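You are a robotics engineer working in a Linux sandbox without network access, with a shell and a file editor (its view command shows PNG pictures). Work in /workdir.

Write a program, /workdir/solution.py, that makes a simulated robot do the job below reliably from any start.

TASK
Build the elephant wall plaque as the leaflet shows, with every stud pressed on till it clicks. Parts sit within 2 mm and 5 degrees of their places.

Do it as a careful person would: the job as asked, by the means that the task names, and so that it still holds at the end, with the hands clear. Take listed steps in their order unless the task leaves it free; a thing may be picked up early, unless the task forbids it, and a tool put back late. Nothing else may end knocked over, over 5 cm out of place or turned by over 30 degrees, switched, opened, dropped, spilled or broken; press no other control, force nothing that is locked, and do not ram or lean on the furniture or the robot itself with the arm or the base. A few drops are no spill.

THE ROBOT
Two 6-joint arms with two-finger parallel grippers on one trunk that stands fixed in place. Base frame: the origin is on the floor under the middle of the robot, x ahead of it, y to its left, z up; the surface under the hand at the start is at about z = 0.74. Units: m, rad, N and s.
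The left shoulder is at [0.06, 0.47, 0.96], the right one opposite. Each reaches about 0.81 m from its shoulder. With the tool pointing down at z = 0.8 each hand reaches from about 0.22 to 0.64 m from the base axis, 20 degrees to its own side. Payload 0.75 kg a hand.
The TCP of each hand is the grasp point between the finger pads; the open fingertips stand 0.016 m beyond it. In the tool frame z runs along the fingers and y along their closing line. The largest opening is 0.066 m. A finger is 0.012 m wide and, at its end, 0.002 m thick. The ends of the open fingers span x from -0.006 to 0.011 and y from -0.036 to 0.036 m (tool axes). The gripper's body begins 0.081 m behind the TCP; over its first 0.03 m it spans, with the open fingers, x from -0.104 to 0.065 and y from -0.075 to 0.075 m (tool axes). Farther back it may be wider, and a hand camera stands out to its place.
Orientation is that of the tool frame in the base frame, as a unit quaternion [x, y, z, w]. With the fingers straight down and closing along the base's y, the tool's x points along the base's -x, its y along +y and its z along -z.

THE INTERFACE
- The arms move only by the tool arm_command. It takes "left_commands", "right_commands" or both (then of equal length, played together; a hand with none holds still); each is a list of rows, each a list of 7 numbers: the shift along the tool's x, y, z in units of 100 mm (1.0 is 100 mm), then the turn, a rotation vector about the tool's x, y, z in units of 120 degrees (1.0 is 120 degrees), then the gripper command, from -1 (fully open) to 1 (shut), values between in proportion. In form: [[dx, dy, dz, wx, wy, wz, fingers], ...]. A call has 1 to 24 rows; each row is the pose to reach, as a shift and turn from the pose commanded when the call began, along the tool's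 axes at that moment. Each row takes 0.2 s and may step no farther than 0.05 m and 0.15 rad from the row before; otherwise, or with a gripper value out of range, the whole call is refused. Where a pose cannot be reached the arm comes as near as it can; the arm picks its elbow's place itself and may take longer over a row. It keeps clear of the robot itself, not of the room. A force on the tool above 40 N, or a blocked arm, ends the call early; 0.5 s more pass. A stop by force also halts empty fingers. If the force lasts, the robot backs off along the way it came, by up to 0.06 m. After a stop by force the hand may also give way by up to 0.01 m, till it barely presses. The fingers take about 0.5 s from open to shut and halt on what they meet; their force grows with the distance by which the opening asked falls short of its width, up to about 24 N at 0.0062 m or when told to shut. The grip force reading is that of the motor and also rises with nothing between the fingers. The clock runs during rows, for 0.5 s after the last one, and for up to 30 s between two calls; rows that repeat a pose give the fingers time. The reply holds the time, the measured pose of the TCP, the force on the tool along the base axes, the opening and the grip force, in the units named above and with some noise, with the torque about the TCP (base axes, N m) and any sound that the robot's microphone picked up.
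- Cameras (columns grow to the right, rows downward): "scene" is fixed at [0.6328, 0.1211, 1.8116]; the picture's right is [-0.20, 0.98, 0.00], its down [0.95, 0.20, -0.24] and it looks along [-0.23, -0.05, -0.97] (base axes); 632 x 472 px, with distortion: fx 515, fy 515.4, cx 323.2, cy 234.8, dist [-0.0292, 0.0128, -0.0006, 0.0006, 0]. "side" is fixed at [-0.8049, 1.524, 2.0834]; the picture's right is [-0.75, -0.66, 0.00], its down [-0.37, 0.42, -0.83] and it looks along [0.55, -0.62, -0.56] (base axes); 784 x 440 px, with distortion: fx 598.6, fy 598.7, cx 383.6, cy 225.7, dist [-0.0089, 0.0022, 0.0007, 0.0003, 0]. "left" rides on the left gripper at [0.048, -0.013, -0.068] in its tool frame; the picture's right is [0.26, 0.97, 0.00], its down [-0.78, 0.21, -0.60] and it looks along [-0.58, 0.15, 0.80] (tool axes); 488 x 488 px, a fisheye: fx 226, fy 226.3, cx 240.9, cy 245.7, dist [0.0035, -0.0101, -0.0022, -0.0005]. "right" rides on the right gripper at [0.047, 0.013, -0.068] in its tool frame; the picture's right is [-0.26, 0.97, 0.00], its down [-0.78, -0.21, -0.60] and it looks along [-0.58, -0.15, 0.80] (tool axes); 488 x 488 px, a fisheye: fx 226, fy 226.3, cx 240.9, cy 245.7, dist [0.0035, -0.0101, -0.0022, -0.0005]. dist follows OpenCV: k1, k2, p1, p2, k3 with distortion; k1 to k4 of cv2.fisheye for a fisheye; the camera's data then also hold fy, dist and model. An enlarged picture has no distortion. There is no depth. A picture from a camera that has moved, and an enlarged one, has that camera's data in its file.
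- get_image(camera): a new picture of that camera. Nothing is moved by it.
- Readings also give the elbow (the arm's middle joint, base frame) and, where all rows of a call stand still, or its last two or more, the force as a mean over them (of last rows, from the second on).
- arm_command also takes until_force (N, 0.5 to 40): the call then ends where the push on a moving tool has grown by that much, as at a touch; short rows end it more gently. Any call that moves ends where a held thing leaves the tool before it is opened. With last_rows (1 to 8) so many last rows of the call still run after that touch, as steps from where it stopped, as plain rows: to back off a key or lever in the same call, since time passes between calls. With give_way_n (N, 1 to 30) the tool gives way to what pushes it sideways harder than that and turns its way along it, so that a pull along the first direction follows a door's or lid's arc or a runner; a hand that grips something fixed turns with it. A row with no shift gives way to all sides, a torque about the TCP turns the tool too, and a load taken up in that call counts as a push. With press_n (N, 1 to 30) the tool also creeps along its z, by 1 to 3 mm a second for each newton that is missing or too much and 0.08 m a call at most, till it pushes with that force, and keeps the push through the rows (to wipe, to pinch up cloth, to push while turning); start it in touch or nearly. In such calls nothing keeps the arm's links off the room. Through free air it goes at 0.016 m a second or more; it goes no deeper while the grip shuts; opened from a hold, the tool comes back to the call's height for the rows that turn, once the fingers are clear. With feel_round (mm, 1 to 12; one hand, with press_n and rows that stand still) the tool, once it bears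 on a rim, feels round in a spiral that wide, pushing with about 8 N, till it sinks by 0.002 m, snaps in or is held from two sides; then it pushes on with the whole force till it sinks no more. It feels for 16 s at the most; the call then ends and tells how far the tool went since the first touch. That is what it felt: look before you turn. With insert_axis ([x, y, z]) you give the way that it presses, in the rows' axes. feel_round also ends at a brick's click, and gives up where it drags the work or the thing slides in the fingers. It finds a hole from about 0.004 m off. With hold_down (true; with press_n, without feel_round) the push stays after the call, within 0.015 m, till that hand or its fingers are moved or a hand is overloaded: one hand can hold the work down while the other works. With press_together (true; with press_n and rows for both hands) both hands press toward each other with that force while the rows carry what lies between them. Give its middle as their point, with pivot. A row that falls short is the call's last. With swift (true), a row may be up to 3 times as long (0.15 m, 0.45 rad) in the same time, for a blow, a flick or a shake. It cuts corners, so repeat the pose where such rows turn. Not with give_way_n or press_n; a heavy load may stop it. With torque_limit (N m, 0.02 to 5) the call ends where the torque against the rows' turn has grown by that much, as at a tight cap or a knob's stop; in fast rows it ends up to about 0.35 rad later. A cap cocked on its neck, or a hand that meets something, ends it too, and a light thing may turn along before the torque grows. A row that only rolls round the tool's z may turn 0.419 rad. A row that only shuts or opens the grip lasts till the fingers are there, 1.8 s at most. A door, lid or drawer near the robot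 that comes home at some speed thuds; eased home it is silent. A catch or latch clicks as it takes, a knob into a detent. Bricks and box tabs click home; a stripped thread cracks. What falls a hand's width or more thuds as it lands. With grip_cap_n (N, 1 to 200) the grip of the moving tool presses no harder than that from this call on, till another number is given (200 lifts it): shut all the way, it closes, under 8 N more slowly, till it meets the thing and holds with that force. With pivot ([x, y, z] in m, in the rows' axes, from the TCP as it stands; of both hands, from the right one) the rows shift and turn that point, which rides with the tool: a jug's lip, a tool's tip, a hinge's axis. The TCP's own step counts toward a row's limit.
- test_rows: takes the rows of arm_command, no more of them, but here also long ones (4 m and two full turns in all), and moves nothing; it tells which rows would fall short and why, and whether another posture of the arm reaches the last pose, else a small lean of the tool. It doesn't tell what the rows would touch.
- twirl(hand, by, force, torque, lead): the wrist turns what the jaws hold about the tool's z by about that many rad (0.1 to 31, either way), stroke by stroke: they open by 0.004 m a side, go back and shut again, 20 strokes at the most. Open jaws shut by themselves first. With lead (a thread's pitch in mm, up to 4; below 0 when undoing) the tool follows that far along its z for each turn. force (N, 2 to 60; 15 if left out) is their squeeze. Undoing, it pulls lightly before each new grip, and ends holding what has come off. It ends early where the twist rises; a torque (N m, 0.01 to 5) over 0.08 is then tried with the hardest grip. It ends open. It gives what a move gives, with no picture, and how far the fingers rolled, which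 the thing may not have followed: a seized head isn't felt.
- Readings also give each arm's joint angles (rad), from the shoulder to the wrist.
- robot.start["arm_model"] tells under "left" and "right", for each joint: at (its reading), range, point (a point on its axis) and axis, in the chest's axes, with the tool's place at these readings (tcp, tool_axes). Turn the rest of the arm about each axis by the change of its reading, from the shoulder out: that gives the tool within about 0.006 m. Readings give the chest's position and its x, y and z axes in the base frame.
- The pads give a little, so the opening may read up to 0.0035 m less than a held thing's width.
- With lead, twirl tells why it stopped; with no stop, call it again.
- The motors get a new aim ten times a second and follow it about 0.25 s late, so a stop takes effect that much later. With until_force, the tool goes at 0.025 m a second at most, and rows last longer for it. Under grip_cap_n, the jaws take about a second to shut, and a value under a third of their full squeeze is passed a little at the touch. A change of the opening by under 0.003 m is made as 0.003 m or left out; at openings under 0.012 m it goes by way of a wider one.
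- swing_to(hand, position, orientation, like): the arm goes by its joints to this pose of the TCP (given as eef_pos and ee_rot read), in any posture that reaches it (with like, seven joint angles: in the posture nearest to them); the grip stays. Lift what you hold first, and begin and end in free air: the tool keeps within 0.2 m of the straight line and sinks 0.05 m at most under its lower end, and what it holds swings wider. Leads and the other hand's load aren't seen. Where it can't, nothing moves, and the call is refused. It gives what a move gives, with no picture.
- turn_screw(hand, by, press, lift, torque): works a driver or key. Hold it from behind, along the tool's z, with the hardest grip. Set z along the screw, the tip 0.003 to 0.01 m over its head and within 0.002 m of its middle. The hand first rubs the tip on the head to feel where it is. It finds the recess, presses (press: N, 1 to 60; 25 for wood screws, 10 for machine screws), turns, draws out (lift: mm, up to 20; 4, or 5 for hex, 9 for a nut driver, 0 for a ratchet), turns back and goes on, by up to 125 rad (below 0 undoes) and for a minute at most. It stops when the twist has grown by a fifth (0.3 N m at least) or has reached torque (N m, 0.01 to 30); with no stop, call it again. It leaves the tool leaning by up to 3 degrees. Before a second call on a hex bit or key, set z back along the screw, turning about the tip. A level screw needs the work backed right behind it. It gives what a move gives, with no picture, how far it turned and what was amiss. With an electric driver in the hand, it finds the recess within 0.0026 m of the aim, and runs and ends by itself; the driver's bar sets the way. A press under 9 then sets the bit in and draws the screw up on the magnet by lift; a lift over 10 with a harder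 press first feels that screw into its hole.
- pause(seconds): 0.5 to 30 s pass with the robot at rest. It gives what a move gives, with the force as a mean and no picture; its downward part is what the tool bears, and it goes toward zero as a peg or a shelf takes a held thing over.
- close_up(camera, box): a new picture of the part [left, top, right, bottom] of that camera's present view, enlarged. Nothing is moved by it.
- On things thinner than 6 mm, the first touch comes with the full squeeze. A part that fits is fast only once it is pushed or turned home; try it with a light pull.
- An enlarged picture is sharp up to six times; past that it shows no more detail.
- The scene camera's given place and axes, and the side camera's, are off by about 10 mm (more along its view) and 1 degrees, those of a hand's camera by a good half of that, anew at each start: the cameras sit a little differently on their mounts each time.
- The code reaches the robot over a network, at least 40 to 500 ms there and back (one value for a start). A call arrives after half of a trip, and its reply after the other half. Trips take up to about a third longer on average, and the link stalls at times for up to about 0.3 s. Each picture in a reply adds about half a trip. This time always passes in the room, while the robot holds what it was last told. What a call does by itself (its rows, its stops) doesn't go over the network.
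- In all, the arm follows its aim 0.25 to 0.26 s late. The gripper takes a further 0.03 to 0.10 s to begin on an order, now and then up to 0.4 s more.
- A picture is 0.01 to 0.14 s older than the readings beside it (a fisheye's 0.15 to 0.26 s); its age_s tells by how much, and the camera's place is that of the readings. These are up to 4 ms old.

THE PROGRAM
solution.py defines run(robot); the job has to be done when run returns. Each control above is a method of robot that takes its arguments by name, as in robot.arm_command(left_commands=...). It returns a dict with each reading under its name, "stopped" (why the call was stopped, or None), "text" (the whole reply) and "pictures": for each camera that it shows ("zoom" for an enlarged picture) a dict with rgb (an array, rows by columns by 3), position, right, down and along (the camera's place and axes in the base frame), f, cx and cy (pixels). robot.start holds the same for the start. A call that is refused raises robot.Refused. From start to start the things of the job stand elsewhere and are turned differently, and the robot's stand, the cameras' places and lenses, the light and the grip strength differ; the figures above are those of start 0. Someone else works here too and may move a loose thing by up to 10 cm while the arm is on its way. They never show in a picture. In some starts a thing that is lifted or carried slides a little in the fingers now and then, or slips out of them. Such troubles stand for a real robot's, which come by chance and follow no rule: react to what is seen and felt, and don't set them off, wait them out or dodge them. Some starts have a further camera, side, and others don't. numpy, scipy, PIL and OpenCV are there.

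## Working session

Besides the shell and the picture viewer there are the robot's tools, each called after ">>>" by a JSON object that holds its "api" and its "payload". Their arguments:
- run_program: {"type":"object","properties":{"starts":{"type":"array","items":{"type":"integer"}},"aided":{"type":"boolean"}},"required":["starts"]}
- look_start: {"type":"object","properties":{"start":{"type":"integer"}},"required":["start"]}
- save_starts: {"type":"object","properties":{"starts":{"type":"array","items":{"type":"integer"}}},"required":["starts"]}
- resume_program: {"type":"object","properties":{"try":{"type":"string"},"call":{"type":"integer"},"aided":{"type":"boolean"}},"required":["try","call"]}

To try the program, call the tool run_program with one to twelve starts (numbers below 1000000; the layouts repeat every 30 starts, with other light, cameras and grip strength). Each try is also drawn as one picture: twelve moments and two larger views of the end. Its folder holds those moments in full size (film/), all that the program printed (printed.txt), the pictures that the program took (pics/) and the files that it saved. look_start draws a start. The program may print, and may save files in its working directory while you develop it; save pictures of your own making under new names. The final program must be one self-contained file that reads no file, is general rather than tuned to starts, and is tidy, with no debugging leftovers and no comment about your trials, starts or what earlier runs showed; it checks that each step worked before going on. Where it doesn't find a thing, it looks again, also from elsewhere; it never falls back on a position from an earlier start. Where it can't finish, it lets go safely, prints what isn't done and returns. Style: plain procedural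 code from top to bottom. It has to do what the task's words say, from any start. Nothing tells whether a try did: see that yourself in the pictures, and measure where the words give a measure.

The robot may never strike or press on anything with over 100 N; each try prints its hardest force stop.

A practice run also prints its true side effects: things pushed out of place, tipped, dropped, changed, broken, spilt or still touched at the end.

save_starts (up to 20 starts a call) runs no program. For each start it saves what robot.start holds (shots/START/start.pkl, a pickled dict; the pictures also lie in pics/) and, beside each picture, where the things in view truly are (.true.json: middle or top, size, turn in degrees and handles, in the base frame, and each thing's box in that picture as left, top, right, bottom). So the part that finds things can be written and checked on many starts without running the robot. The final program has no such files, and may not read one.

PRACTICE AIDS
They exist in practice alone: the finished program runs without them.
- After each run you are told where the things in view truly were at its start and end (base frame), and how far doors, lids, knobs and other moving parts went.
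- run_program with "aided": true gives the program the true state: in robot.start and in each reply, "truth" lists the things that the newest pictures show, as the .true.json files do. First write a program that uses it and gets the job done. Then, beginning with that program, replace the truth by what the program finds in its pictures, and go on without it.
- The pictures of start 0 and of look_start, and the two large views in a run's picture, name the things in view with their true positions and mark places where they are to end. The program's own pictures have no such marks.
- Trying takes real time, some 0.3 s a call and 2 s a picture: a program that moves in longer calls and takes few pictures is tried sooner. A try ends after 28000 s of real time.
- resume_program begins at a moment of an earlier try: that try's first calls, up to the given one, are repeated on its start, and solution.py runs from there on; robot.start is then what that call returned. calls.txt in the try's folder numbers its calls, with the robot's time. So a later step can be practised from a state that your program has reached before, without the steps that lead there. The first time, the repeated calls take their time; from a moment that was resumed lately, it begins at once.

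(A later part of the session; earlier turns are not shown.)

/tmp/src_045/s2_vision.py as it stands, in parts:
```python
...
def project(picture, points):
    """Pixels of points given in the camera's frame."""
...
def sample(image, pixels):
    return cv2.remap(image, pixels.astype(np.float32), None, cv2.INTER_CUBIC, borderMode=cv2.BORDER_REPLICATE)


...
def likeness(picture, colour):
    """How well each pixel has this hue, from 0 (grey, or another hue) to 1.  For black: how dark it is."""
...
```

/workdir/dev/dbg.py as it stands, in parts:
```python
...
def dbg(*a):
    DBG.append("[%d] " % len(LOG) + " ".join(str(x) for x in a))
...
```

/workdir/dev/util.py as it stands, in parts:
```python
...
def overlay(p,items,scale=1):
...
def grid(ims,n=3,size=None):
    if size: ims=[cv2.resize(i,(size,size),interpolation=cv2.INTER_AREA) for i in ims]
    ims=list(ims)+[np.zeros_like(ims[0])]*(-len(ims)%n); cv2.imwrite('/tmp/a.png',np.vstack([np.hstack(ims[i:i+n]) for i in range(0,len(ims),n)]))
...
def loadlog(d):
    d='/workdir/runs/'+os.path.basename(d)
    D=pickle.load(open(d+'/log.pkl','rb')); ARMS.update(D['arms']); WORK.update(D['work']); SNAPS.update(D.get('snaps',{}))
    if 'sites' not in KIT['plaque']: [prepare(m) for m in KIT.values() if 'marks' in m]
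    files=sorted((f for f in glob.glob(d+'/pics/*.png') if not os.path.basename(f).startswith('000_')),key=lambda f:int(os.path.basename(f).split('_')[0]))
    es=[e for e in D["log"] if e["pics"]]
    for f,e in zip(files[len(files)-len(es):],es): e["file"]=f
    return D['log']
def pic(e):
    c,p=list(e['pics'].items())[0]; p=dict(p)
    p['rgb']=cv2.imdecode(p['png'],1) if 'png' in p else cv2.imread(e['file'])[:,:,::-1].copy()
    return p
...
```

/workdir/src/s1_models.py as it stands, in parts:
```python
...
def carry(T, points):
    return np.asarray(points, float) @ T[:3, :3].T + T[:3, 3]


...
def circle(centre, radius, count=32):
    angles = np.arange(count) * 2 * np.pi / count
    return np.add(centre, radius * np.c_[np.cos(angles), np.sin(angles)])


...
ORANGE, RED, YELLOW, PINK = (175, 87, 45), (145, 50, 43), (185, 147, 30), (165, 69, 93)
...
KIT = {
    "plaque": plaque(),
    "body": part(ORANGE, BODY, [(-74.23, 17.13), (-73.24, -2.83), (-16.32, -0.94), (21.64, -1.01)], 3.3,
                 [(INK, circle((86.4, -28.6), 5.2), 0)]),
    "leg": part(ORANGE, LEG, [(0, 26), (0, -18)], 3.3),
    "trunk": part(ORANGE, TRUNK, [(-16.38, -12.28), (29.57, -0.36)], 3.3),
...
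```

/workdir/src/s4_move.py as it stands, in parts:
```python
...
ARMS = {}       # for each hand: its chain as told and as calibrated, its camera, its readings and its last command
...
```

```bash
cd /workdir && cat dev/util.py dev/show.py dev/dbg.py dev/ed.py; for s in 1 3 12 15; do echo == $s; grep 'INJECT\|DROPPED\|TURN\|TROUBLE\|END' runs/051_start$s/dbg.txt | cut -c1-170; done
```

```text
import json,pickle,sys,os,time,glob
import numpy as np
for f in sorted(glob.glob('/workdir/src/s[0-9]*.py'))+['/workdir/dev/dbg.py']: exec(compile(open(f).read(),f,'exec'))
np.set_printoptions(precision=2, suppress=True, linewidth=200)
def deg6(T):
    v=untwist(T); v[3:]=np.degrees(v[3:]); return v
def overlay(p,items,scale=1):
    im=cv2.resize(p['rgb'][:,:,::-1],None,fx=scale,fy=scale,interpolation=cv2.INTER_CUBIC)
    for model,fit in items:
        T=inv(p['pose'])@fit['T']
        if 'sites' in model and not fit.get('outline'): S=model['sites']
        else:
            eye,rims,n=inv(T)[:3,3],model['rims'],model['outward']; S=rims[(((rims-eye)*eye[2]/(eye[2]-rims[...,2:]))*n).sum(-1).argmax(0),np.arange(len(n))]
        uv=(project(p,carry(T,S))+.5)*scale-.5; g=np.zeros(len(uv),bool); g[[i for i in fit.get('good',[]) if i<len(g)]]=True
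        for q,ok in zip(uv,g): cv2.circle(im,tuple(np.round(q*16).astype(int)),12,(0,255,0) if ok else (255,0,0),-1,cv2.LINE_AA,4)
    return im
def grid(ims,n=3,size=None):
    if size: ims=[cv2.resize(i,(size,size),interpolation=cv2.INTER_AREA) for i in ims]
    ims=list(ims)+[np.zeros_like(ims[0])]*(-len(ims)%n); cv2.imwrite('/tmp/a.png',np.vstack([np.hstack(ims[i:i+n]) for i in range(0,len(ims),n)]))
def last(k=1): return sorted(glob.glob('/workdir/runs/*'))[-k]
def truth(s):
    th={}
    for f in glob.glob(f'/workdir/shots/{s}/pics/*.true.json'):
        for t in json.load(open(f))['things']: th[(t['name'],tuple(t['centre']))]=t
    return list(th.values())
def loadlog(d):
    d='/workdir/runs/'+os.path.basename(d)
    D=pickle.load(open(d+'/log.pkl','rb')); ARMS.update(D['arms']); WORK.update(D['work']); SNAPS.update(D.get('snaps',{}))
    if 'sites' not in KIT['plaque']: [prepare(m) for m in KIT.values() if 'marks' in m]
    files=sorted((f for f in glob.glob(d+'/pics/*.png') if not os.path.basename(f).startswith('000_')),key=lambda f:int(os.path.basename(f).split('_')[0]))
    es=[e for e in D["log"] if e["pics"]]
    for f,e in zip(files[len(files)-len(es):],es): e["file"]=f
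    return D['log']
def pic(e):
    c,p=list(e['pics'].items())[0]; p=dict(p)
    p['rgb']=cv2.imdecode(p['png'],1) if 'png' in p else cv2.imread(e['file'])[:,:,::-1].copy()
    return p
def plot(series,title='',w=260,h=220):
    im=np.full((h,w,3),255,np.uint8); P=np.vstack([np.c_[x,y] for x,y,c in series]); lo,hi=P.min(0),P.max(0); sp=np.maximum(hi-lo,1e-9)
    f=lambda p:np.round((p-lo)/sp*[w-20,-(h-40)]+[10,h-20]).astype(int)
    z=f(np.zeros(2)); cv2.line(im,(0,z[1]),(w,z[1]),(200,200,200)); cv2.line(im,(z[0],0),(z[0],h),(200,200,200))
    for x,y,c in series:
        for p in f(np.c_[x,y]): cv2.circle(im,tuple(map(int,p)),1,c,-1)
    cv2.putText(im,'%s y %.3g..%.3g'%(title,lo[1],hi[1]),(2,12),0,.4,(0,0,0)); cv2.putText(im,'x %.3g..%.3g'%(lo[0],hi[0]),(2,h-5),0,.4,(0,0,0)); cv2.rectangle(im,(0,0),(w-1,h-1),(0,0,0))
    return im
from util import *
# show.py run calls [n]: pictures of these calls (a-b,c,...) with fits
S=int(os.environ.get("S",400)); ims=[]
args=sys.argv[1:]; n=int(args.pop()) if len(args)%2 else 3
for run,calls in zip(args[::2],args[1::2]):
    L=loadlog(run); want=[i for c in calls.split(',') for i in range(int(c.split('-')[0]),int(c.split('-')[-1])+1)]
    for i in want:
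        e=L[i-1] if i<=len(L) else None
        if e and e['pics']:
            p=pic(e); items=[]
            if 'fit' in p and not os.environ.get('RAW'): items=[(KIT[p['fit'][0]],p['fit'][1])]
            im=overlay(p,items); im=cv2.resize(im,(S,S),interpolation=cv2.INTER_AREA); cv2.putText(im,str(i),(5,20),0,.7,(0,255,255),2); ims.append(im)
grid(ims,n)


# ---- debugging aids (stripped from the final build)
import pickle, time, resource
np.set_printoptions(precision=2, suppress=True, linewidth=200)
TRACE, LOG, DBG, SNAPS, RECENT, BEGUN = [], [], [], {}, [], time.time()
LIMIT = 1500
def dbg(*a):
    DBG.append("[%d] " % len(LOG) + " ".join(str(x) for x in a))
def slim(p):
    return {k: v for k, v in p.items() if isinstance(k, str) and k != "rgb"}
class Spy:
    def __init__(s, robot): s.robot = robot; s.start = robot.start; s.Refused = robot.Refused
    def __getattr__(s, name):
        def f(**k):
            if time.time() - BEGUN > LIMIT: raise KeyboardInterrupt("time limit")
            r = getattr(s.robot, name)(**k)
            LOG.append({"name": name, "args": k, "reply": {a: b for a, b in r.items() if a not in ("pictures", "text")}, "pics": dict(r.get("pictures") or {}),
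                        "plaque": WORK["plaque"], "q": {h: (a["q"], a.get("aim")) for h, a in ARMS.items()}})
            if LOG[-1]["pics"]: RECENT.append(LOG[-1])
            while len(RECENT) > 4:
                e = RECENT.pop(0); e["pics"] = {c: slim(p) for c, p in e["pics"].items()}
            if len(LOG) % 50 == 0:
                dbg("TIME %.0f cpu %.0f mem %d" % (time.time() - BEGUN, time.process_time(), resource.getrusage(0).ru_maxrss // 1024))
                open("dbg.txt", "w").write("\n".join(DBG) + "\n")
            return r
        return f
def dump(robot):
    for e in RECENT: e["pics"] = {c: slim(p) for c, p in e["pics"].items()}
    arms = {h: dict(a, lens=slim(a["lens"])) for h, a in ARMS.items()}
    dbg("TIME %.0f cpu %.0f mem %d" % (time.time() - BEGUN, time.process_time(), resource.getrusage(0).ru_maxrss // 1024))
    pickle.dump({"log": LOG, "arms": arms, "work": WORK, "snaps": SNAPS}, open("log.pkl", "wb"))
    open("dbg.txt", "w").write("\n".join(DBG) + "\n")
def deg(T):
    v = untwist(T); v[3:] = np.degrees(v[3:]); return v.round(1)
def snapshot():
    SNAPS[len(LOG)] = pickle.dumps(({h: dict(a, lens=slim(a["lens"])) for h, a in ARMS.items()}, WORK))
def restore(text):
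    import base64
    arms, work = pickle.loads(base64.b64decode(text)); ARMS.update(arms); WORK.update(work)
    for m in KIT.values():
        if "marks" in m: prepare(m)
def sub(f,a,b):
    f='/workdir/src/'+f; s=open(f).read(); assert s.count(a)==1,(f,a[:60],s.count(a)); open(f,'w').write(s.replace(a,b))
def fun(f,name,new):
    import re
    f='/workdir/src/'+f; s=open(f).read(); m=re.search(r'^def %s\(.*?(?=^\S|\Z)'%name,s.replace('def %s('%name,'def %s('%name),re.S|re.M)
    i=s.index('def %s('%name); m=re.search(r'\n+(?=\S)|\n*\Z',s[i+4:]); j=i+4+m.start()
    open(f,'w').write(s[:i]+new.strip('\n')+s[j:] if new.strip() else s[:i]+s[j:].lstrip('\n'))
== 1
[103] INJECT body [356. 186.] [11. -3.] [([0.406, 0.154, 0.768], -69.0, 17)]
[103] TROUBLE dropped on purpose
[110] DROPPED? body score 0.67 share 0.62 count 380 painted 0.90 [389.2 148.1 782.6 -13.1  11.5 -63.9]
[177] INJECT leg [361. -85.] [ -4. -13.] [([0.373, -0.057, 0.745], -75.0, 0), ([0.345, -0.166, 0.75], -89.0, 0)]
[177] TROUBLE dropped on purpose
[277] INJECT leg [392. -53.] [-19.   0.] [([0.373, -0.057, 0.745], -75.0, 0), ([0.394, -0.04, 0.757], -87.0, 8)]
[277] TROUBLE dropped on purpose
[284] DROPPED? leg score 0.60 share 1.00 count 225 painted 0.88 [388.8 -49.5 771.4   5.7   7.  -82.2]
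[285] DROPPED? leg score 0.42 share 0.67 count 151 painted 0.75 [369.8 -67.6 759.9   1.3   0.4 -70.9]
[286] DROPPED? overturned leg score 0.33 share 0.35 count 58 painted 0.88 [ 297.5  -28.6  761.3   10.4    0.8 -164.6]
[287] DROPPED? overturned leg score 0.32 share 0.29 count 47 painted 0.94 [250.7 -35.6 764.1   7.3 -16.7 177.9]
[292] DROPPED? upright leg score 0.45 share 0.65 count 30 painted 0.88 [ 362.4 -218.1  777.4   -0.1   -0.    96.2]
[293] DROPPED? leg score 0.44 share 0.57 count 128 painted 0.81 [370.  -67.8 759.4   2.7   3.2 -70.9]
[294] DROPPED? upright leg score 0.40 share 0.60 count 46 painted 0.96 [358.7  74.6 795.8   0.5  -1.2  14.1]
[295] DROPPED? upright leg score 0.40 share 0.51 count 39 painted 0.97 [351.5 104.3 795.7   0.9  -0.7  14.2]
[356] TROUBLE no hand can bring the leg to its place
[364] DROPPED? leg score 0.61 share 0.70 count 159 painted 0.97 [369.9 -66.2 759.7  -0.4  -0.9 -70.2]
[365] DROPPED? upright leg score 0.58 share 0.87 count 40 painted 0.06 [378.1 -54.3 781.4  -2.4   1.2 -71.8]
[366] DROPPED? upright leg score 0.45 share 0.85 count 39 painted 0.06 [352.3 -61.3 780.7  -4.7  -0.3 104. ]
[367] DROPPED? overturned leg score 0.38 share 0.39 count 62 painted 0.88 [ 286.9 -182.3  769.9   -9.9    9.  -176.8]
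[389] INJECT leg [363. -88.] [9. 5.] [([0.382, -0.075, 0.756], -137.0, 18)]
[389] TROUBLE dropped on purpose
[455] INJECT leg [408. -19.] [-43.  -6.] [([0.425, -0.004, 0.758], -38.0, 0)]
[455] TROUBLE dropped on purpose
== 3
[160] INJECT body [351.  65.] [ 21. -30.] [([0.351, 0.021, 0.774], -40.0, 36)]
[160] TROUBLE dropped on purpose
[167] DROPPED? body score 0.31 share 0.86 count 523 painted 0.89 [355.4   3.  781.4  33.9 -12.1 -32.8]
[235] INJECT leg [336. -61.] [ 8. 12.] [([0.317, -0.046, 0.764], -153.0, 20)]
[235] TROUBLE dropped on purpose
[252] TROUBLE the left arm was stopped on its way down
[323] INJECT leg [ 319. -133.] [-42.  -1.] [([0.299, -0.237, 0.75], -88.0, 0), ([0.36, -0.102, 0.745], 59.0, 180)]
[323] TROUBLE dropped on purpose
[330] DROPPED? overturned leg score 0.72 share 0.88 count 152 painted 0.85 [ 379.1 -117.2  754.4   -1.3    1.9 -114.7]
[331] DROPPED? upright leg score 0.52 share 0.80 count 66 painted 0.21 [411.3 -79.6 771.8   2.2  -4.6  94.8]
[332] DROPPED? upright leg score 0.51 share 0.82 count 67 painted 0.76 [394.8 -79.1 768.  -10.8   6.7  94.1]
[333] DROPPED? upright leg score 0.50 share 0.88 count 72 painted 0.75 [374.6 -81.4 769.  -10.8   7.8  94.3]
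[414] INJECT leg [333. -74.] [22. 12.] [([0.331, -0.095, 0.755], 170.0, 175), ([0.361, -0.102, 0.745], 59.0, 180)]
[414] TROUBLE dropped on purpose
[421] DROPPED? overturned leg score 0.75 share 0.94 count 119 painted 0.86 [ 347.7 -114.9  764.6    7.    -3.9   -4.6]
[422] DROPPED? overturned leg score 0.48 share 0.70 count 111 painted 0.85 [ 377.1 -115.9  758.3   -6.5   -6.6 -115.6]
[423] DROPPED? overturned leg score 0.36 share 0.37 count 62 painted 0.63 [ 227.4 -148.5  757.7    3.6    6.5    2.6]
[424] DROPPED? upright leg score 0.34 share 0.97 count 75 painted 0.09 [281.4 -20.5 778.2   0.2 -13.2   5.5]
[429] DROPPED? overturned leg score 0.49 share 0.61 count 101 painted 0.90 [ 376.2 -114.7  757.9   -4.4   -4.1 -115.6]
[430] DROPPED? overturned leg score 0.40 share 0.35 count 58 painted 0.73 [ 319.7 -119.7  766.6    4.    15.9    0.7]
[431] DROPPED? overturned leg score 0.36 share 0.58 count 81 painted 0.88 [ 251.    56.9  758.2   -0.7   -6.3 -174.8]
[432] DROPPED? upright leg score 0.35 share 0.94 count 77 painted 0.12 [278.8 -39.6 775.5  -1.2  18.4   5.3]
[432] TURN overturned leg left 2.1 [ 347.7 -114.9  764.6    7.    -3.9   -4.6]
[447] END 10.4 7
[447] END [357.54 373.99 812.15] [-0.34  0.93 -0.17] [ 0.61  0.96  1.54 -0.67  1.88  2.8 ]
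[473] TROUBLE the fingers have missed the leg
[482] DROPPED? upright leg score 0.76 share 0.95 count 78 painted 0.62 [395.1 374.1 773.1   2.2  -1.4  33.1]
[483] DROPPED? upright leg score 0.48 share 0.80 count 37 painted 0.56 [311.1 226.2 771.2  -0.7  -2.5  96.8]
[484] DROPPED? overturned leg score 0.42 share 0.53 count 71 painted 0.88 [521.4 481.1 759.1   5.6 -15.2   7.1]
[485] DROPPED? overturned leg score 0.41 share 0.52 count 85 painted 0.87 [531.5 418.9 753.9   6.5 -14.    7.9]
[485] TURN upright leg left 0.0 [395.1 374.1 773.1   2.2  -1.4  33.1]
[501] END 0.0 64
[501] END [262.37 386.16 784.79] [ 0.    0.72 -0.7 ] [ 0.73  0.47  2.32 -0.67  1.03  1.3 ]
[512] DROPPED? overturned leg score 0.73 share 0.99 count 125 painted 0.81 [262.4 385.3 759.2  -2.6   2.4  87.3]
[513] DROPPED? upright leg score 0.63 share 0.80 count 37 painted 0.55 [286.8 226.2 772.8   0.2   2.8  94.2]
[514] DROPPED? upright leg score 0.63 share 0.83 count 38 painted 0.57 [306.  228.2 772.7  -0.9  -1.6  96.6]
[515] DROPPED? upright leg score 0.45 share 0.54 count 44 painted 0.93 [347.3 474.2 773.3  -1.7  -8.8 117.1]
[515] TURN overturned leg left 1.6 [262.4 385.3 759.2  -2.6   2.4  87.3]
[529] END 3.1 36
[529] END [398.49 362.82 826.15] [-0.17  0.97 -0.17] [ 0.64  0.96  1.47 -0.83  1.86  2.68]
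[541] DROPPED? upright leg score 0.76 share 0.84 count 69 painted 0.58 [408.1 333.2 768.8  -3.6 -10.  173. ]
[542] DROPPED? overturned leg score 0.41 share 0.46 count 75 painted 0.88 [525.4 463.2 755.7   4.9 -14.8   6.9]
[543] DROPPED? overturned leg score 0.41 share 0.48 count 77 painted 0.88 [526.9 447.  756.1   4.1 -14.7   6.3]
[544] DROPPED? overturned leg score 0.41 share 0.49 count 80 painted 0.87 [531.6 414.9 754.3   6.3 -14.3   7.6]
[549] DROPPED? upright leg score 0.86 share 0.79 count 65 painted 0.84 [406.5 330.7 773.3   3.2  -2.4 172.5]
[550] DROPPED? overturned leg score 0.43 share 0.46 count 76 painted 0.82 [532.  386.1 754.1  13.5 -18.3  12.1]
[551] DROPPED? leg score 0.40 share 0.17 count 39 painted 0.82 [348.6 480.1 758.7   5.3  10.4 116.9]
[552] DROPPED? overturned leg score 0.39 share 0.42 count 70 painted 0.88 [ 521.4  488.8  756.2   31.3   19.  -160.9]
[552] TURN upright leg left 0.2 [406.5 330.7 773.3   3.2  -2.4 172.5]
[568] END 0.0 136
[568] END [269.7  400.57 783.71] [-0.01 -0.72 -0.7 ] [-0.39  0.45  2.39  0.93  0.96 -1.17]
[578] DROPPED? upright leg score 0.83 share 0.98 count 80 painted 0.78 [262.7 384.7 778.1  13.4  -6.1  86.5]
[579] DROPPED? upright leg score 0.64 share 0.83 count 38 painted 0.50 [311.3 229.2 771.1   1.3   0.3  94.8]
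[580] DROPPED? upright leg score 0.62 share 0.72 count 33 painted 0.52 [297.8 228.1 770.6  -0.3  -1.6  95. ]
[581] DROPPED? overturned leg score 0.38 share 0.42 count 68 painted 0.87 [ 199.7  364.6  758.5    5.6    6.2 -175.9]
[581] TURN upright leg left 1.0 [262.7 384.7 778.1  13.4  -6.1  86.5]
[595] END 0.0 165
[595] END [275.83 400.07 784.01] [-0.45  0.56 -0.7 ] [ 0.45  0.57  2.05 -0.33  1.26 -1.79]
[607] DROPPED? upright leg score 0.83 share 0.82 count 67 painted 0.85 [260.9 399.5 772.2  -0.5   3.7 129.3]
[608] DROPPED? upright leg score 0.68 share 0.83 count 38 painted 0.57 [289.1 227.4 771.1   0.1  -0.2  95.4]
[609] DROPPED? upright leg score 0.66 share 0.72 count 33 painted 0.52 [319.  230.3 771.7  -0.8  -1.3  96.5]
[610] DROPPED? upright leg score 0.63 share 0.76 count 35 painted 0.53 [309.  229.1 771.4  -0.8  -2.2  97. ]
[610] TURN upright leg left 2.2 [260.9 399.5 772.2  -0.5   3.7 129.3]
[624] END 0.0 200
[624] END [286.   401.41 784.1 ] [ 0.01 -0.72 -0.7 ] [-0.37  0.46  2.35  0.95  0.97 -1.14]
[634] DROPPED? upright leg score 0.88 share 1.00 count 82 painted 0.84 [265.  386.6 770.5   0.6   0.8  90.8]
[635] DROPPED? upright leg score 0.64 share 0.80 count 37 painted 0.61 [303.5 228.5 770.8  -0.   -1.9  96.5]
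[636] DROPPED? upright leg score 0.63 share 0.80 count 37 painted 0.51 [319.3 230.1 771.4  -0.2   0.1  95.5]
[637] DROPPED? leg score 0.37 share 0.23 count 52 painted 0.79 [356.1 487.  755.8  -8.7  -9.4 -66.3]
[637] TURN upright leg left 2.2 [265.  386.6 770.5   0.6   0.8  90.8]
[651] END 0.0 232
[651] END [268.23 401.22 785.43] [ 0.02 -0.72 -0.7 ] [-0.41  0.43  2.41  0.96  0.95 -1.17]
[661] DROPPED? upright leg score 0.83 share 1.00 count 82 painted 0.81 [265.8 387.7 771.6   1.6   1.7  92.3]
[662] DROPPED? upright leg score 0.66 share 0.78 count 36 painted 0.61 [288.9 228.8 772.8   0.6   0.1  95.6]
[663] DROPPED? upright leg score 0.66 share 0.83 count 38 painted 0.52 [316.3 230.9 772.4  -0.7  -0.3  96. ]
[664] DROPPED? overturned leg score 0.38 share 0.40 count 66 painted 0.88 [ 200.7  357.5  758.8    3.8    7.3 -176. ]
[664] TURN upright leg left 3.0 [265.8 387.7 771.6   1.6   1.7  92.3]
[678] END 0.0 246
[678] END [274.88 396.62 784.85] [-0.47  0.54 -0.7 ] [ 0.45  0.58  2.03 -0.31  1.27 -1.74]
[690] DROPPED? upright leg score 0.84 share 0.82 count 67 painted 0.85 [261.3 401.3 775.   -5.3   5.2 131.3]
[691] DROPPED? upright leg score 0.67 share 0.85 count 39 painted 0.62 [289.4 227.2 771.3   1.4   0.7  94.6]
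[692] DROPPED? upright leg score 0.67 share 0.85 count 39 painted 0.52 [320.5 230.4 772.1  -0.1  -0.7  96. ]
[693] DROPPED? upright leg score 0.62 share 0.80 count 37 painted 0.54 [303.8 228.7 772.    0.1   0.   95.5]
[693] TURN upright leg left 4.2 [261.3 401.3 775.   -5.3   5.2 131.3]
[707] END 0.0 296
[707] END [282.73 398.75 781.26] [-0.   -0.72 -0.7 ] [-0.37  0.47  2.35  0.95  0.96 -1.16]
[749] TURN overturned leg right 12.9 [ 376.2 -114.7  757.9   -4.4   -4.1 -115.6]
[774] INJECT leg [337. -22.] [14.  1.] [([0.37, -0.014, 0.768], -46.0, 0)]
[774] TROUBLE dropped on purpose
[781] DROPPED? leg score 0.57 share 0.98 count 222 painted 0.85 [381.  -30.3 775.8   0.3   0.7 -40.3]
[782] DROPPED? leg score 0.33 share 0.81 count 183 painted 0.87 [323.1  10.  769.8 -10.1  -5.9 -82. ]
[783] DROPPED? upright leg score 0.33 share 0.38 count 31 painted 0.46 [371.6 -15.  786.8   8.   -7.  143.6]
[784] DROPPED? overturned leg score 0.32 share 0.42 count 69 painted 0.88 [487.9  19.5 752.4   5.7 -11.2   5.9]
== 12
[138] TROUBLE the left arm didn't get to its goal (stopped in row 4 (left hand): the held thing left the tool; the commanded pose is now the measured one)
[220] INJECT leg [ 345. -165.] [-12. -12.] [([0.299, -0.163, 0.75], -91.0, 0), ([0.326, -0.14, 0.757], -98.0, 19)]
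[220] TROUBLE dropped on purpose
[279] INJECT leg [388. -17.] [-8. -3.] [([0.389, 0.0, 0.768], -113.0, 35)]
[279] TROUBLE dropped on purpose
[292] TROUBLE the leg isn't where it was
[300] DROPPED? overturned leg score 0.44 share 0.37 count 60 painted 0.89 [215.2 -11.1 762.6   8.   23.   -6.3]
[301] DROPPED? overturned leg score 0.35 share 0.42 count 71 painted 0.89 [274.3 -56.  766.2   8.5   9.2 -98.5]
[302] DROPPED? overturned leg score 0.30 share 0.38 count 63 painted 0.95 [547.8  80.3 767.8   6.   -3.4  -5. ]
[303] DROPPED? overturned leg score 0.29 share 0.39 count 65 painted 0.88 [293.3 -61.2 764.1   4.9   4.2 -98.6]
[386] TROUBLE the fingers don't get down beside the leg
[396] TROUBLE a tray's rim is in the way beside the leg
[420] INJECT leg [381. -92.] [-22. -15.] [([0.299, -0.164, 0.75], -93.0, 0), ([0.35, -0.068, 0.752], -30.0, 90)]
[420] TROUBLE dropped on purpose
[426] DROPPED? upright leg score 0.47 share 0.95 count 78 painted 0.51 [363.8 -84.2 779.9  -1.2   6.4  64.5]
[427] DROPPED? overturned leg score 0.31 share 0.23 count 39 painted 0.90 [245.1 -64.  765.    2.6   5.  -88.7]
[428] DROPPED? leg score 0.30 share 0.75 count 169 painted 0.91 [350.7  -1.6 776.7   1.2  -2.4 -16.5]
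[429] DROPPED? overturned leg score 0.30 share 0.43 count 72 painted 0.87 [ 242.1 -193.4  760.5   -1.9   11.8    7.2]
[434] DROPPED? upright leg score 0.75 share 0.94 count 77 painted 0.81 [363.  -82.9 776.    3.5   1.5  64.7]
[435] DROPPED? overturned leg score 0.37 share 0.29 count 48 painted 0.85 [ 284.9 -103.5  769.8    2.7  -19.8    2.9]
[436] DROPPED? overturned leg score 0.35 share 0.26 count 42 painted 0.80 [ 312.  -100.5  759.6    9.8   18.7 -178.3]
[437] DROPPED? leg score 0.33 share 0.76 count 171 painted 0.94 [350.7   0.  774.5   2.2  -1.1 -16.3]
[437] TURN upright leg right 0.0 [363.  -82.9 776.    3.5   1.5  64.7]
[451] END 0.0 164
[451] END [ 334.48 -359.17  793.65] [-0.22  0.68 -0.7 ] [-0.04  0.43  2.39  1.06  0.93 -1.14]
[462] DROPPED? overturned leg score 0.82 share 0.94 count 119 painted 0.79 [ 333.7 -357.3  768.3    3.5   -5.6  113.9]
[463] DROPPED? upright leg score 0.48 share 0.76 count 35 painted 0.66 [ 323.3 -206.   777.1   -0.3    1.6   92.2]
[464] DROPPED? overturned leg score 0.36 share 0.41 count 68 painted 0.93 [ 252.2 -318.4  765.3   -7.2   -4.5 -176.1]
[465] DROPPED? overturned leg score 0.36 share 0.39 count 64 painted 0.93 [ 253.8 -335.   766.9   -7.5   -0.9 -177.1]
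[465] TURN overturned leg right 1.6 [ 333.7 -357.3  768.3    3.5   -5.6  113.9]
[480] END 1.8 98
[480] END [ 319.01 -227.15  820.25] [ 0.34 -0.93 -0.17] [ 1.18  1.02  1.39 -0.7   1.99  2.73]
[492] DROPPED? upright leg score 0.65 share 0.83 count 38 painted 0.57 [311.7 -70.4 778.2  -0.1   0.5  82.8]
[493] DROPPED? upright leg score 0.64 share 0.80 count 37 painted 0.56 [325.4 -72.5 778.5   1.    0.8  83.6]
[494] DROPPED? upright leg score 0.64 share 0.83 count 38 painted 0.51 [297.1 -68.4 778.   -0.3  -0.2  82.5]
[495] DROPPED? upright leg score 0.59 share 0.72 count 33 painted 0.56 [417.4 -84.5 779.2  -1.4   1.8  82. ]
[500] DROPPED? overturned leg score 0.39 share 0.30 count 46 painted 0.76 [ 314.2 -106.9  766.    -7.4    0.5 -174.3]
[501] DROPPED? leg score 0.39 share 0.70 count 158 painted 0.79 [ 320.9 -184.4  766.3   -0.5   -0.9  -88.3]
[502] DROPPED? upright leg score 0.38 share 0.91 count 75 painted 0.64 [284.6 -61.7 779.3   4.6   5.4  87.3]
[503] DROPPED? overturned leg score 0.33 share 0.44 count 75 painted 0.90 [ 252.4 -342.5  762.1    1.3  -10.2 -175.2]
[544] TURN upright leg right 0.0 [284.6 -61.7 779.3   4.6   5.4  87.3]
[550] TROUBLE the upright leg isn't where it was
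[576] INJECT leg [ 375. -112.] [-39. -18.] [([0.344, -0.059, 0.745], -96.0, 0)]
[576] TROUBLE dropped on purpose
== 15
[131] INJECT body [353. 310.] [-24.  -6.] [([0.427, 0.249, 0.759], -46.0, 1)]
[131] TROUBLE dropped on purpose
[214] INJECT leg [421. -62.] [3. 3.] [([0.437, -0.066, 0.758], -82.0, 0)]
[214] TROUBLE dropped on purpose
[313] INJECT leg [358. -94.] [ -3. -16.] [([0.381, -0.095, 0.758], -79.0, 0)]
[313] TROUBLE dropped on purpose
[407] INJECT leg [ 402. -101.] [ 6. -2.] [([0.421, -0.104, 0.758], -93.0, 0)]
[407] TROUBLE dropped on purpose
[414] DROPPED? leg score 0.65 share 0.99 count 223 painted 0.74 [ 396.1 -101.5  762.    -0.4   -0.9  -97.2]
[415] DROPPED? overturned leg score 0.36 share 0.45 count 74 painted 0.84 [ 334.5 -106.5  757.6   -3.5   -3.2  179.6]
[416] DROPPED? overturned leg score 0.36 share 0.44 count 74 painted 0.85 [333.9 -32.7 748.1  -4.5  -4.  176.9]
[417] DROPPED? overturned leg score 0.35 share 0.45 count 73 painted 0.83 [334.1 -75.4 754.3  -3.8  -0.6 177.5]
[498] INJECT leg [419. -48.] [-22.  -6.] [([0.432, -0.061, 0.758], 78.0, 180)]
[498] TROUBLE dropped on purpose
[505] DROPPED? overturned leg score 0.62 share 0.98 count 124 painted 0.78 [ 410.8  -57.1  763.     6.6    6.4 -105.4]
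[506] DROPPED? overturned leg score 0.47 share 0.50 count 84 painted 0.85 [ 399.8 -122.6  759.3   10.9   10.5   87.9]
[507] DROPPED? overturned leg score 0.35 share 0.46 count 76 painted 0.83 [ 439.6 -121.8  753.8    5.4   -3.3   92.1]
[508] DROPPED? overturned leg score 0.34 share 0.40 count 45 painted 0.93 [592.5 -28.3 752.9   3.4  26.4  -0.5]
[508] TURN overturned leg right 2.5 [ 410.8  -57.1  763.     6.6    6.4 -105.4]
[521] END 0.6 96
[521] END [ 272.25 -171.4   808.27] [ 0.17 -0.97 -0.17] [ 1.2   1.1   1.22 -0.74  2.05  2.71]
[526] TROUBLE the right arm didn't get to its goal (it is out of reach)
```

```bash
cd /workdir/dev && cat > t_.py <<'E'
from util import *
for d in ('046_start131','051_start1','051_start12'):
    L=loadlog(d)
    q=np.array([[e['q'][h][0][4] for h in ('left','right')] for e in L if 'q' in e])
    print(d, q.max(0), np.percentile(q,99,axis=0), ARMS['left']['told']['range'][4])
E
python t_.py; cd ..; S=330 python dev/show.py 051_start3 482,549,578,607,634,661 051_start12 426,434,502 3
```

```text
046_start131 [1.83 1.88] [1.32 1.45] [-1.83  2.2 ]
051_start1 [1.67 1.71] [1.4 1.5] [-1.83  2.2 ]
051_start12 [1.86 2.05] [1.45 1.99] [-1.83  2.2 ]
```

View /tmp/a.png

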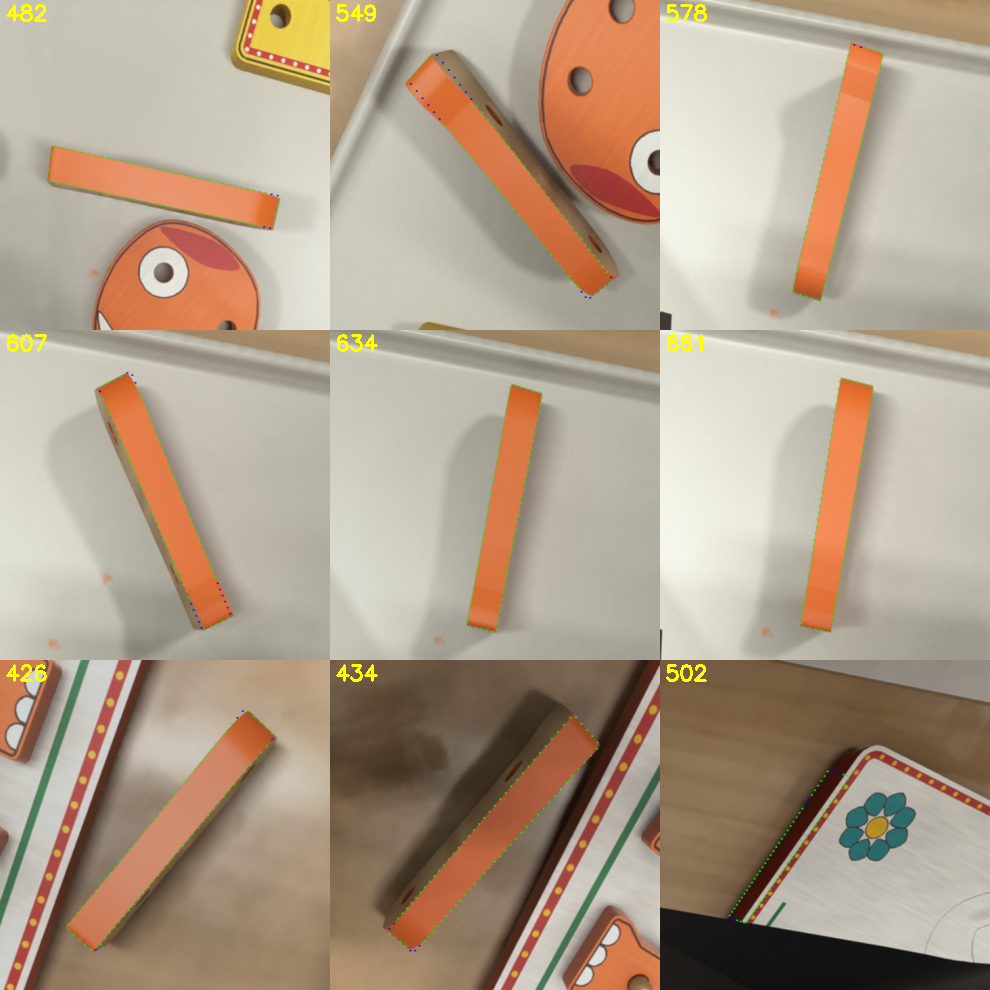

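```bash
cd /workdir/dev && cat > t_.py <<'E'
from util import *
ims=[]
for d,calls in (('051_start3',(501,568,595,624,651,678,707)),('051_start12',(451,)),('050_start129',())):
    L=loadlog(d)
    if not calls: calls=[int(l[1:l.index(']')]) for l in open('/workdir/runs/'+d+'/dbg.txt') if ' END [' in l]
    for c in calls:
        e=L[c-1]
        if not e['pics']: continue
        p=pic(e); kind,fit=p['fit']; T=fit['T']
        if not kind.startswith('up'): continue
        C=inv(p['pose'])@T; eye=inv(C)[:3,3]; side=np.sign(eye[0])
        out=[]
        for z in (0,-6,-10,-14,-18):
            face=np.array([(side*(5 if z else 2),y,z) for y in range(-30,31,3)])
            px=project(p,carry(C,face)); out.append(np.percentile(sample(likeness(p,ORANGE),px[None]),[30,50,70]))
        print(d,c,eye,np.array(out).round(2).tolist())
        im=overlay(p,[(KIT[kind],fit)])
        for q in project(p,carry(C,np.array([(side*5,y,-12) for y in range(-30,31,3)]))): cv2.circle(im,tuple(map(int,q)),2,(255,0,255),-1)
        cv2.putText(im,str(c),(5,30),0,1,(0,255,255),2); ims.append(im)
grid(ims,3,340)
E
python t_.py
```

```text
051_start3 501 [ 12.41 -50.89  72.6 ] [[0.48, 0.6, 0.78], [0.59, 0.64, 0.68], [0.59, 0.66, 0.68], [0.56, 0.59, 0.6], [0.38, 0.42, 0.47]]
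051_start3 568 [-10.96  41.43  73.3 ] [[0.88, 0.92, 0.95], [0.56, 0.64, 0.65], [0.62, 0.66, 0.68], [0.6, 0.65, 0.66], [0.56, 0.58, 0.6]]
051_start3 595 [-7.81 61.16 73.69] [[0.87, 0.91, 0.93], [0.5, 0.6, 0.63], [0.52, 0.59, 0.62], [0.54, 0.59, 0.6], [0.53, 0.61, 0.68]]
051_start3 624 [-11.26  27.47  72.01] [[0.84, 0.87, 0.92], [0.27, 0.29, 0.31], [0.27, 0.28, 0.29], [0.25, 0.26, 0.28], [0.19, 0.19, 0.2]]
051_start3 651 [-10.66  46.51  71.29] [[0.86, 0.89, 0.92], [0.25, 0.27, 0.29], [0.25, 0.27, 0.29], [0.26, 0.28, 0.4], [0.27, 0.3, 0.37]]
051_start3 678 [-11.9   64.47  71.51] [[0.85, 0.89, 0.92], [0.25, 0.26, 0.34], [0.24, 0.3, 0.36], [0.28, 0.33, 0.43], [0.28, 0.33, 0.37]]
051_start3 707 [-6.57 27.91 69.9 ] [[0.89, 0.92, 0.93], [0.22, 0.27, 0.39], [0.16, 0.19, 0.22], [0.12, 0.15, 0.22], [0.09, 0.11, 0.14]]
051_start12 451 [ -9.5  -55.96  69.18] [[0.83, 0.86, 0.88], [0.34, 0.34, 0.36], [0.32, 0.35, 0.42], [0.31, 0.35, 0.46], [0.31, 0.35, 0.42]]
```

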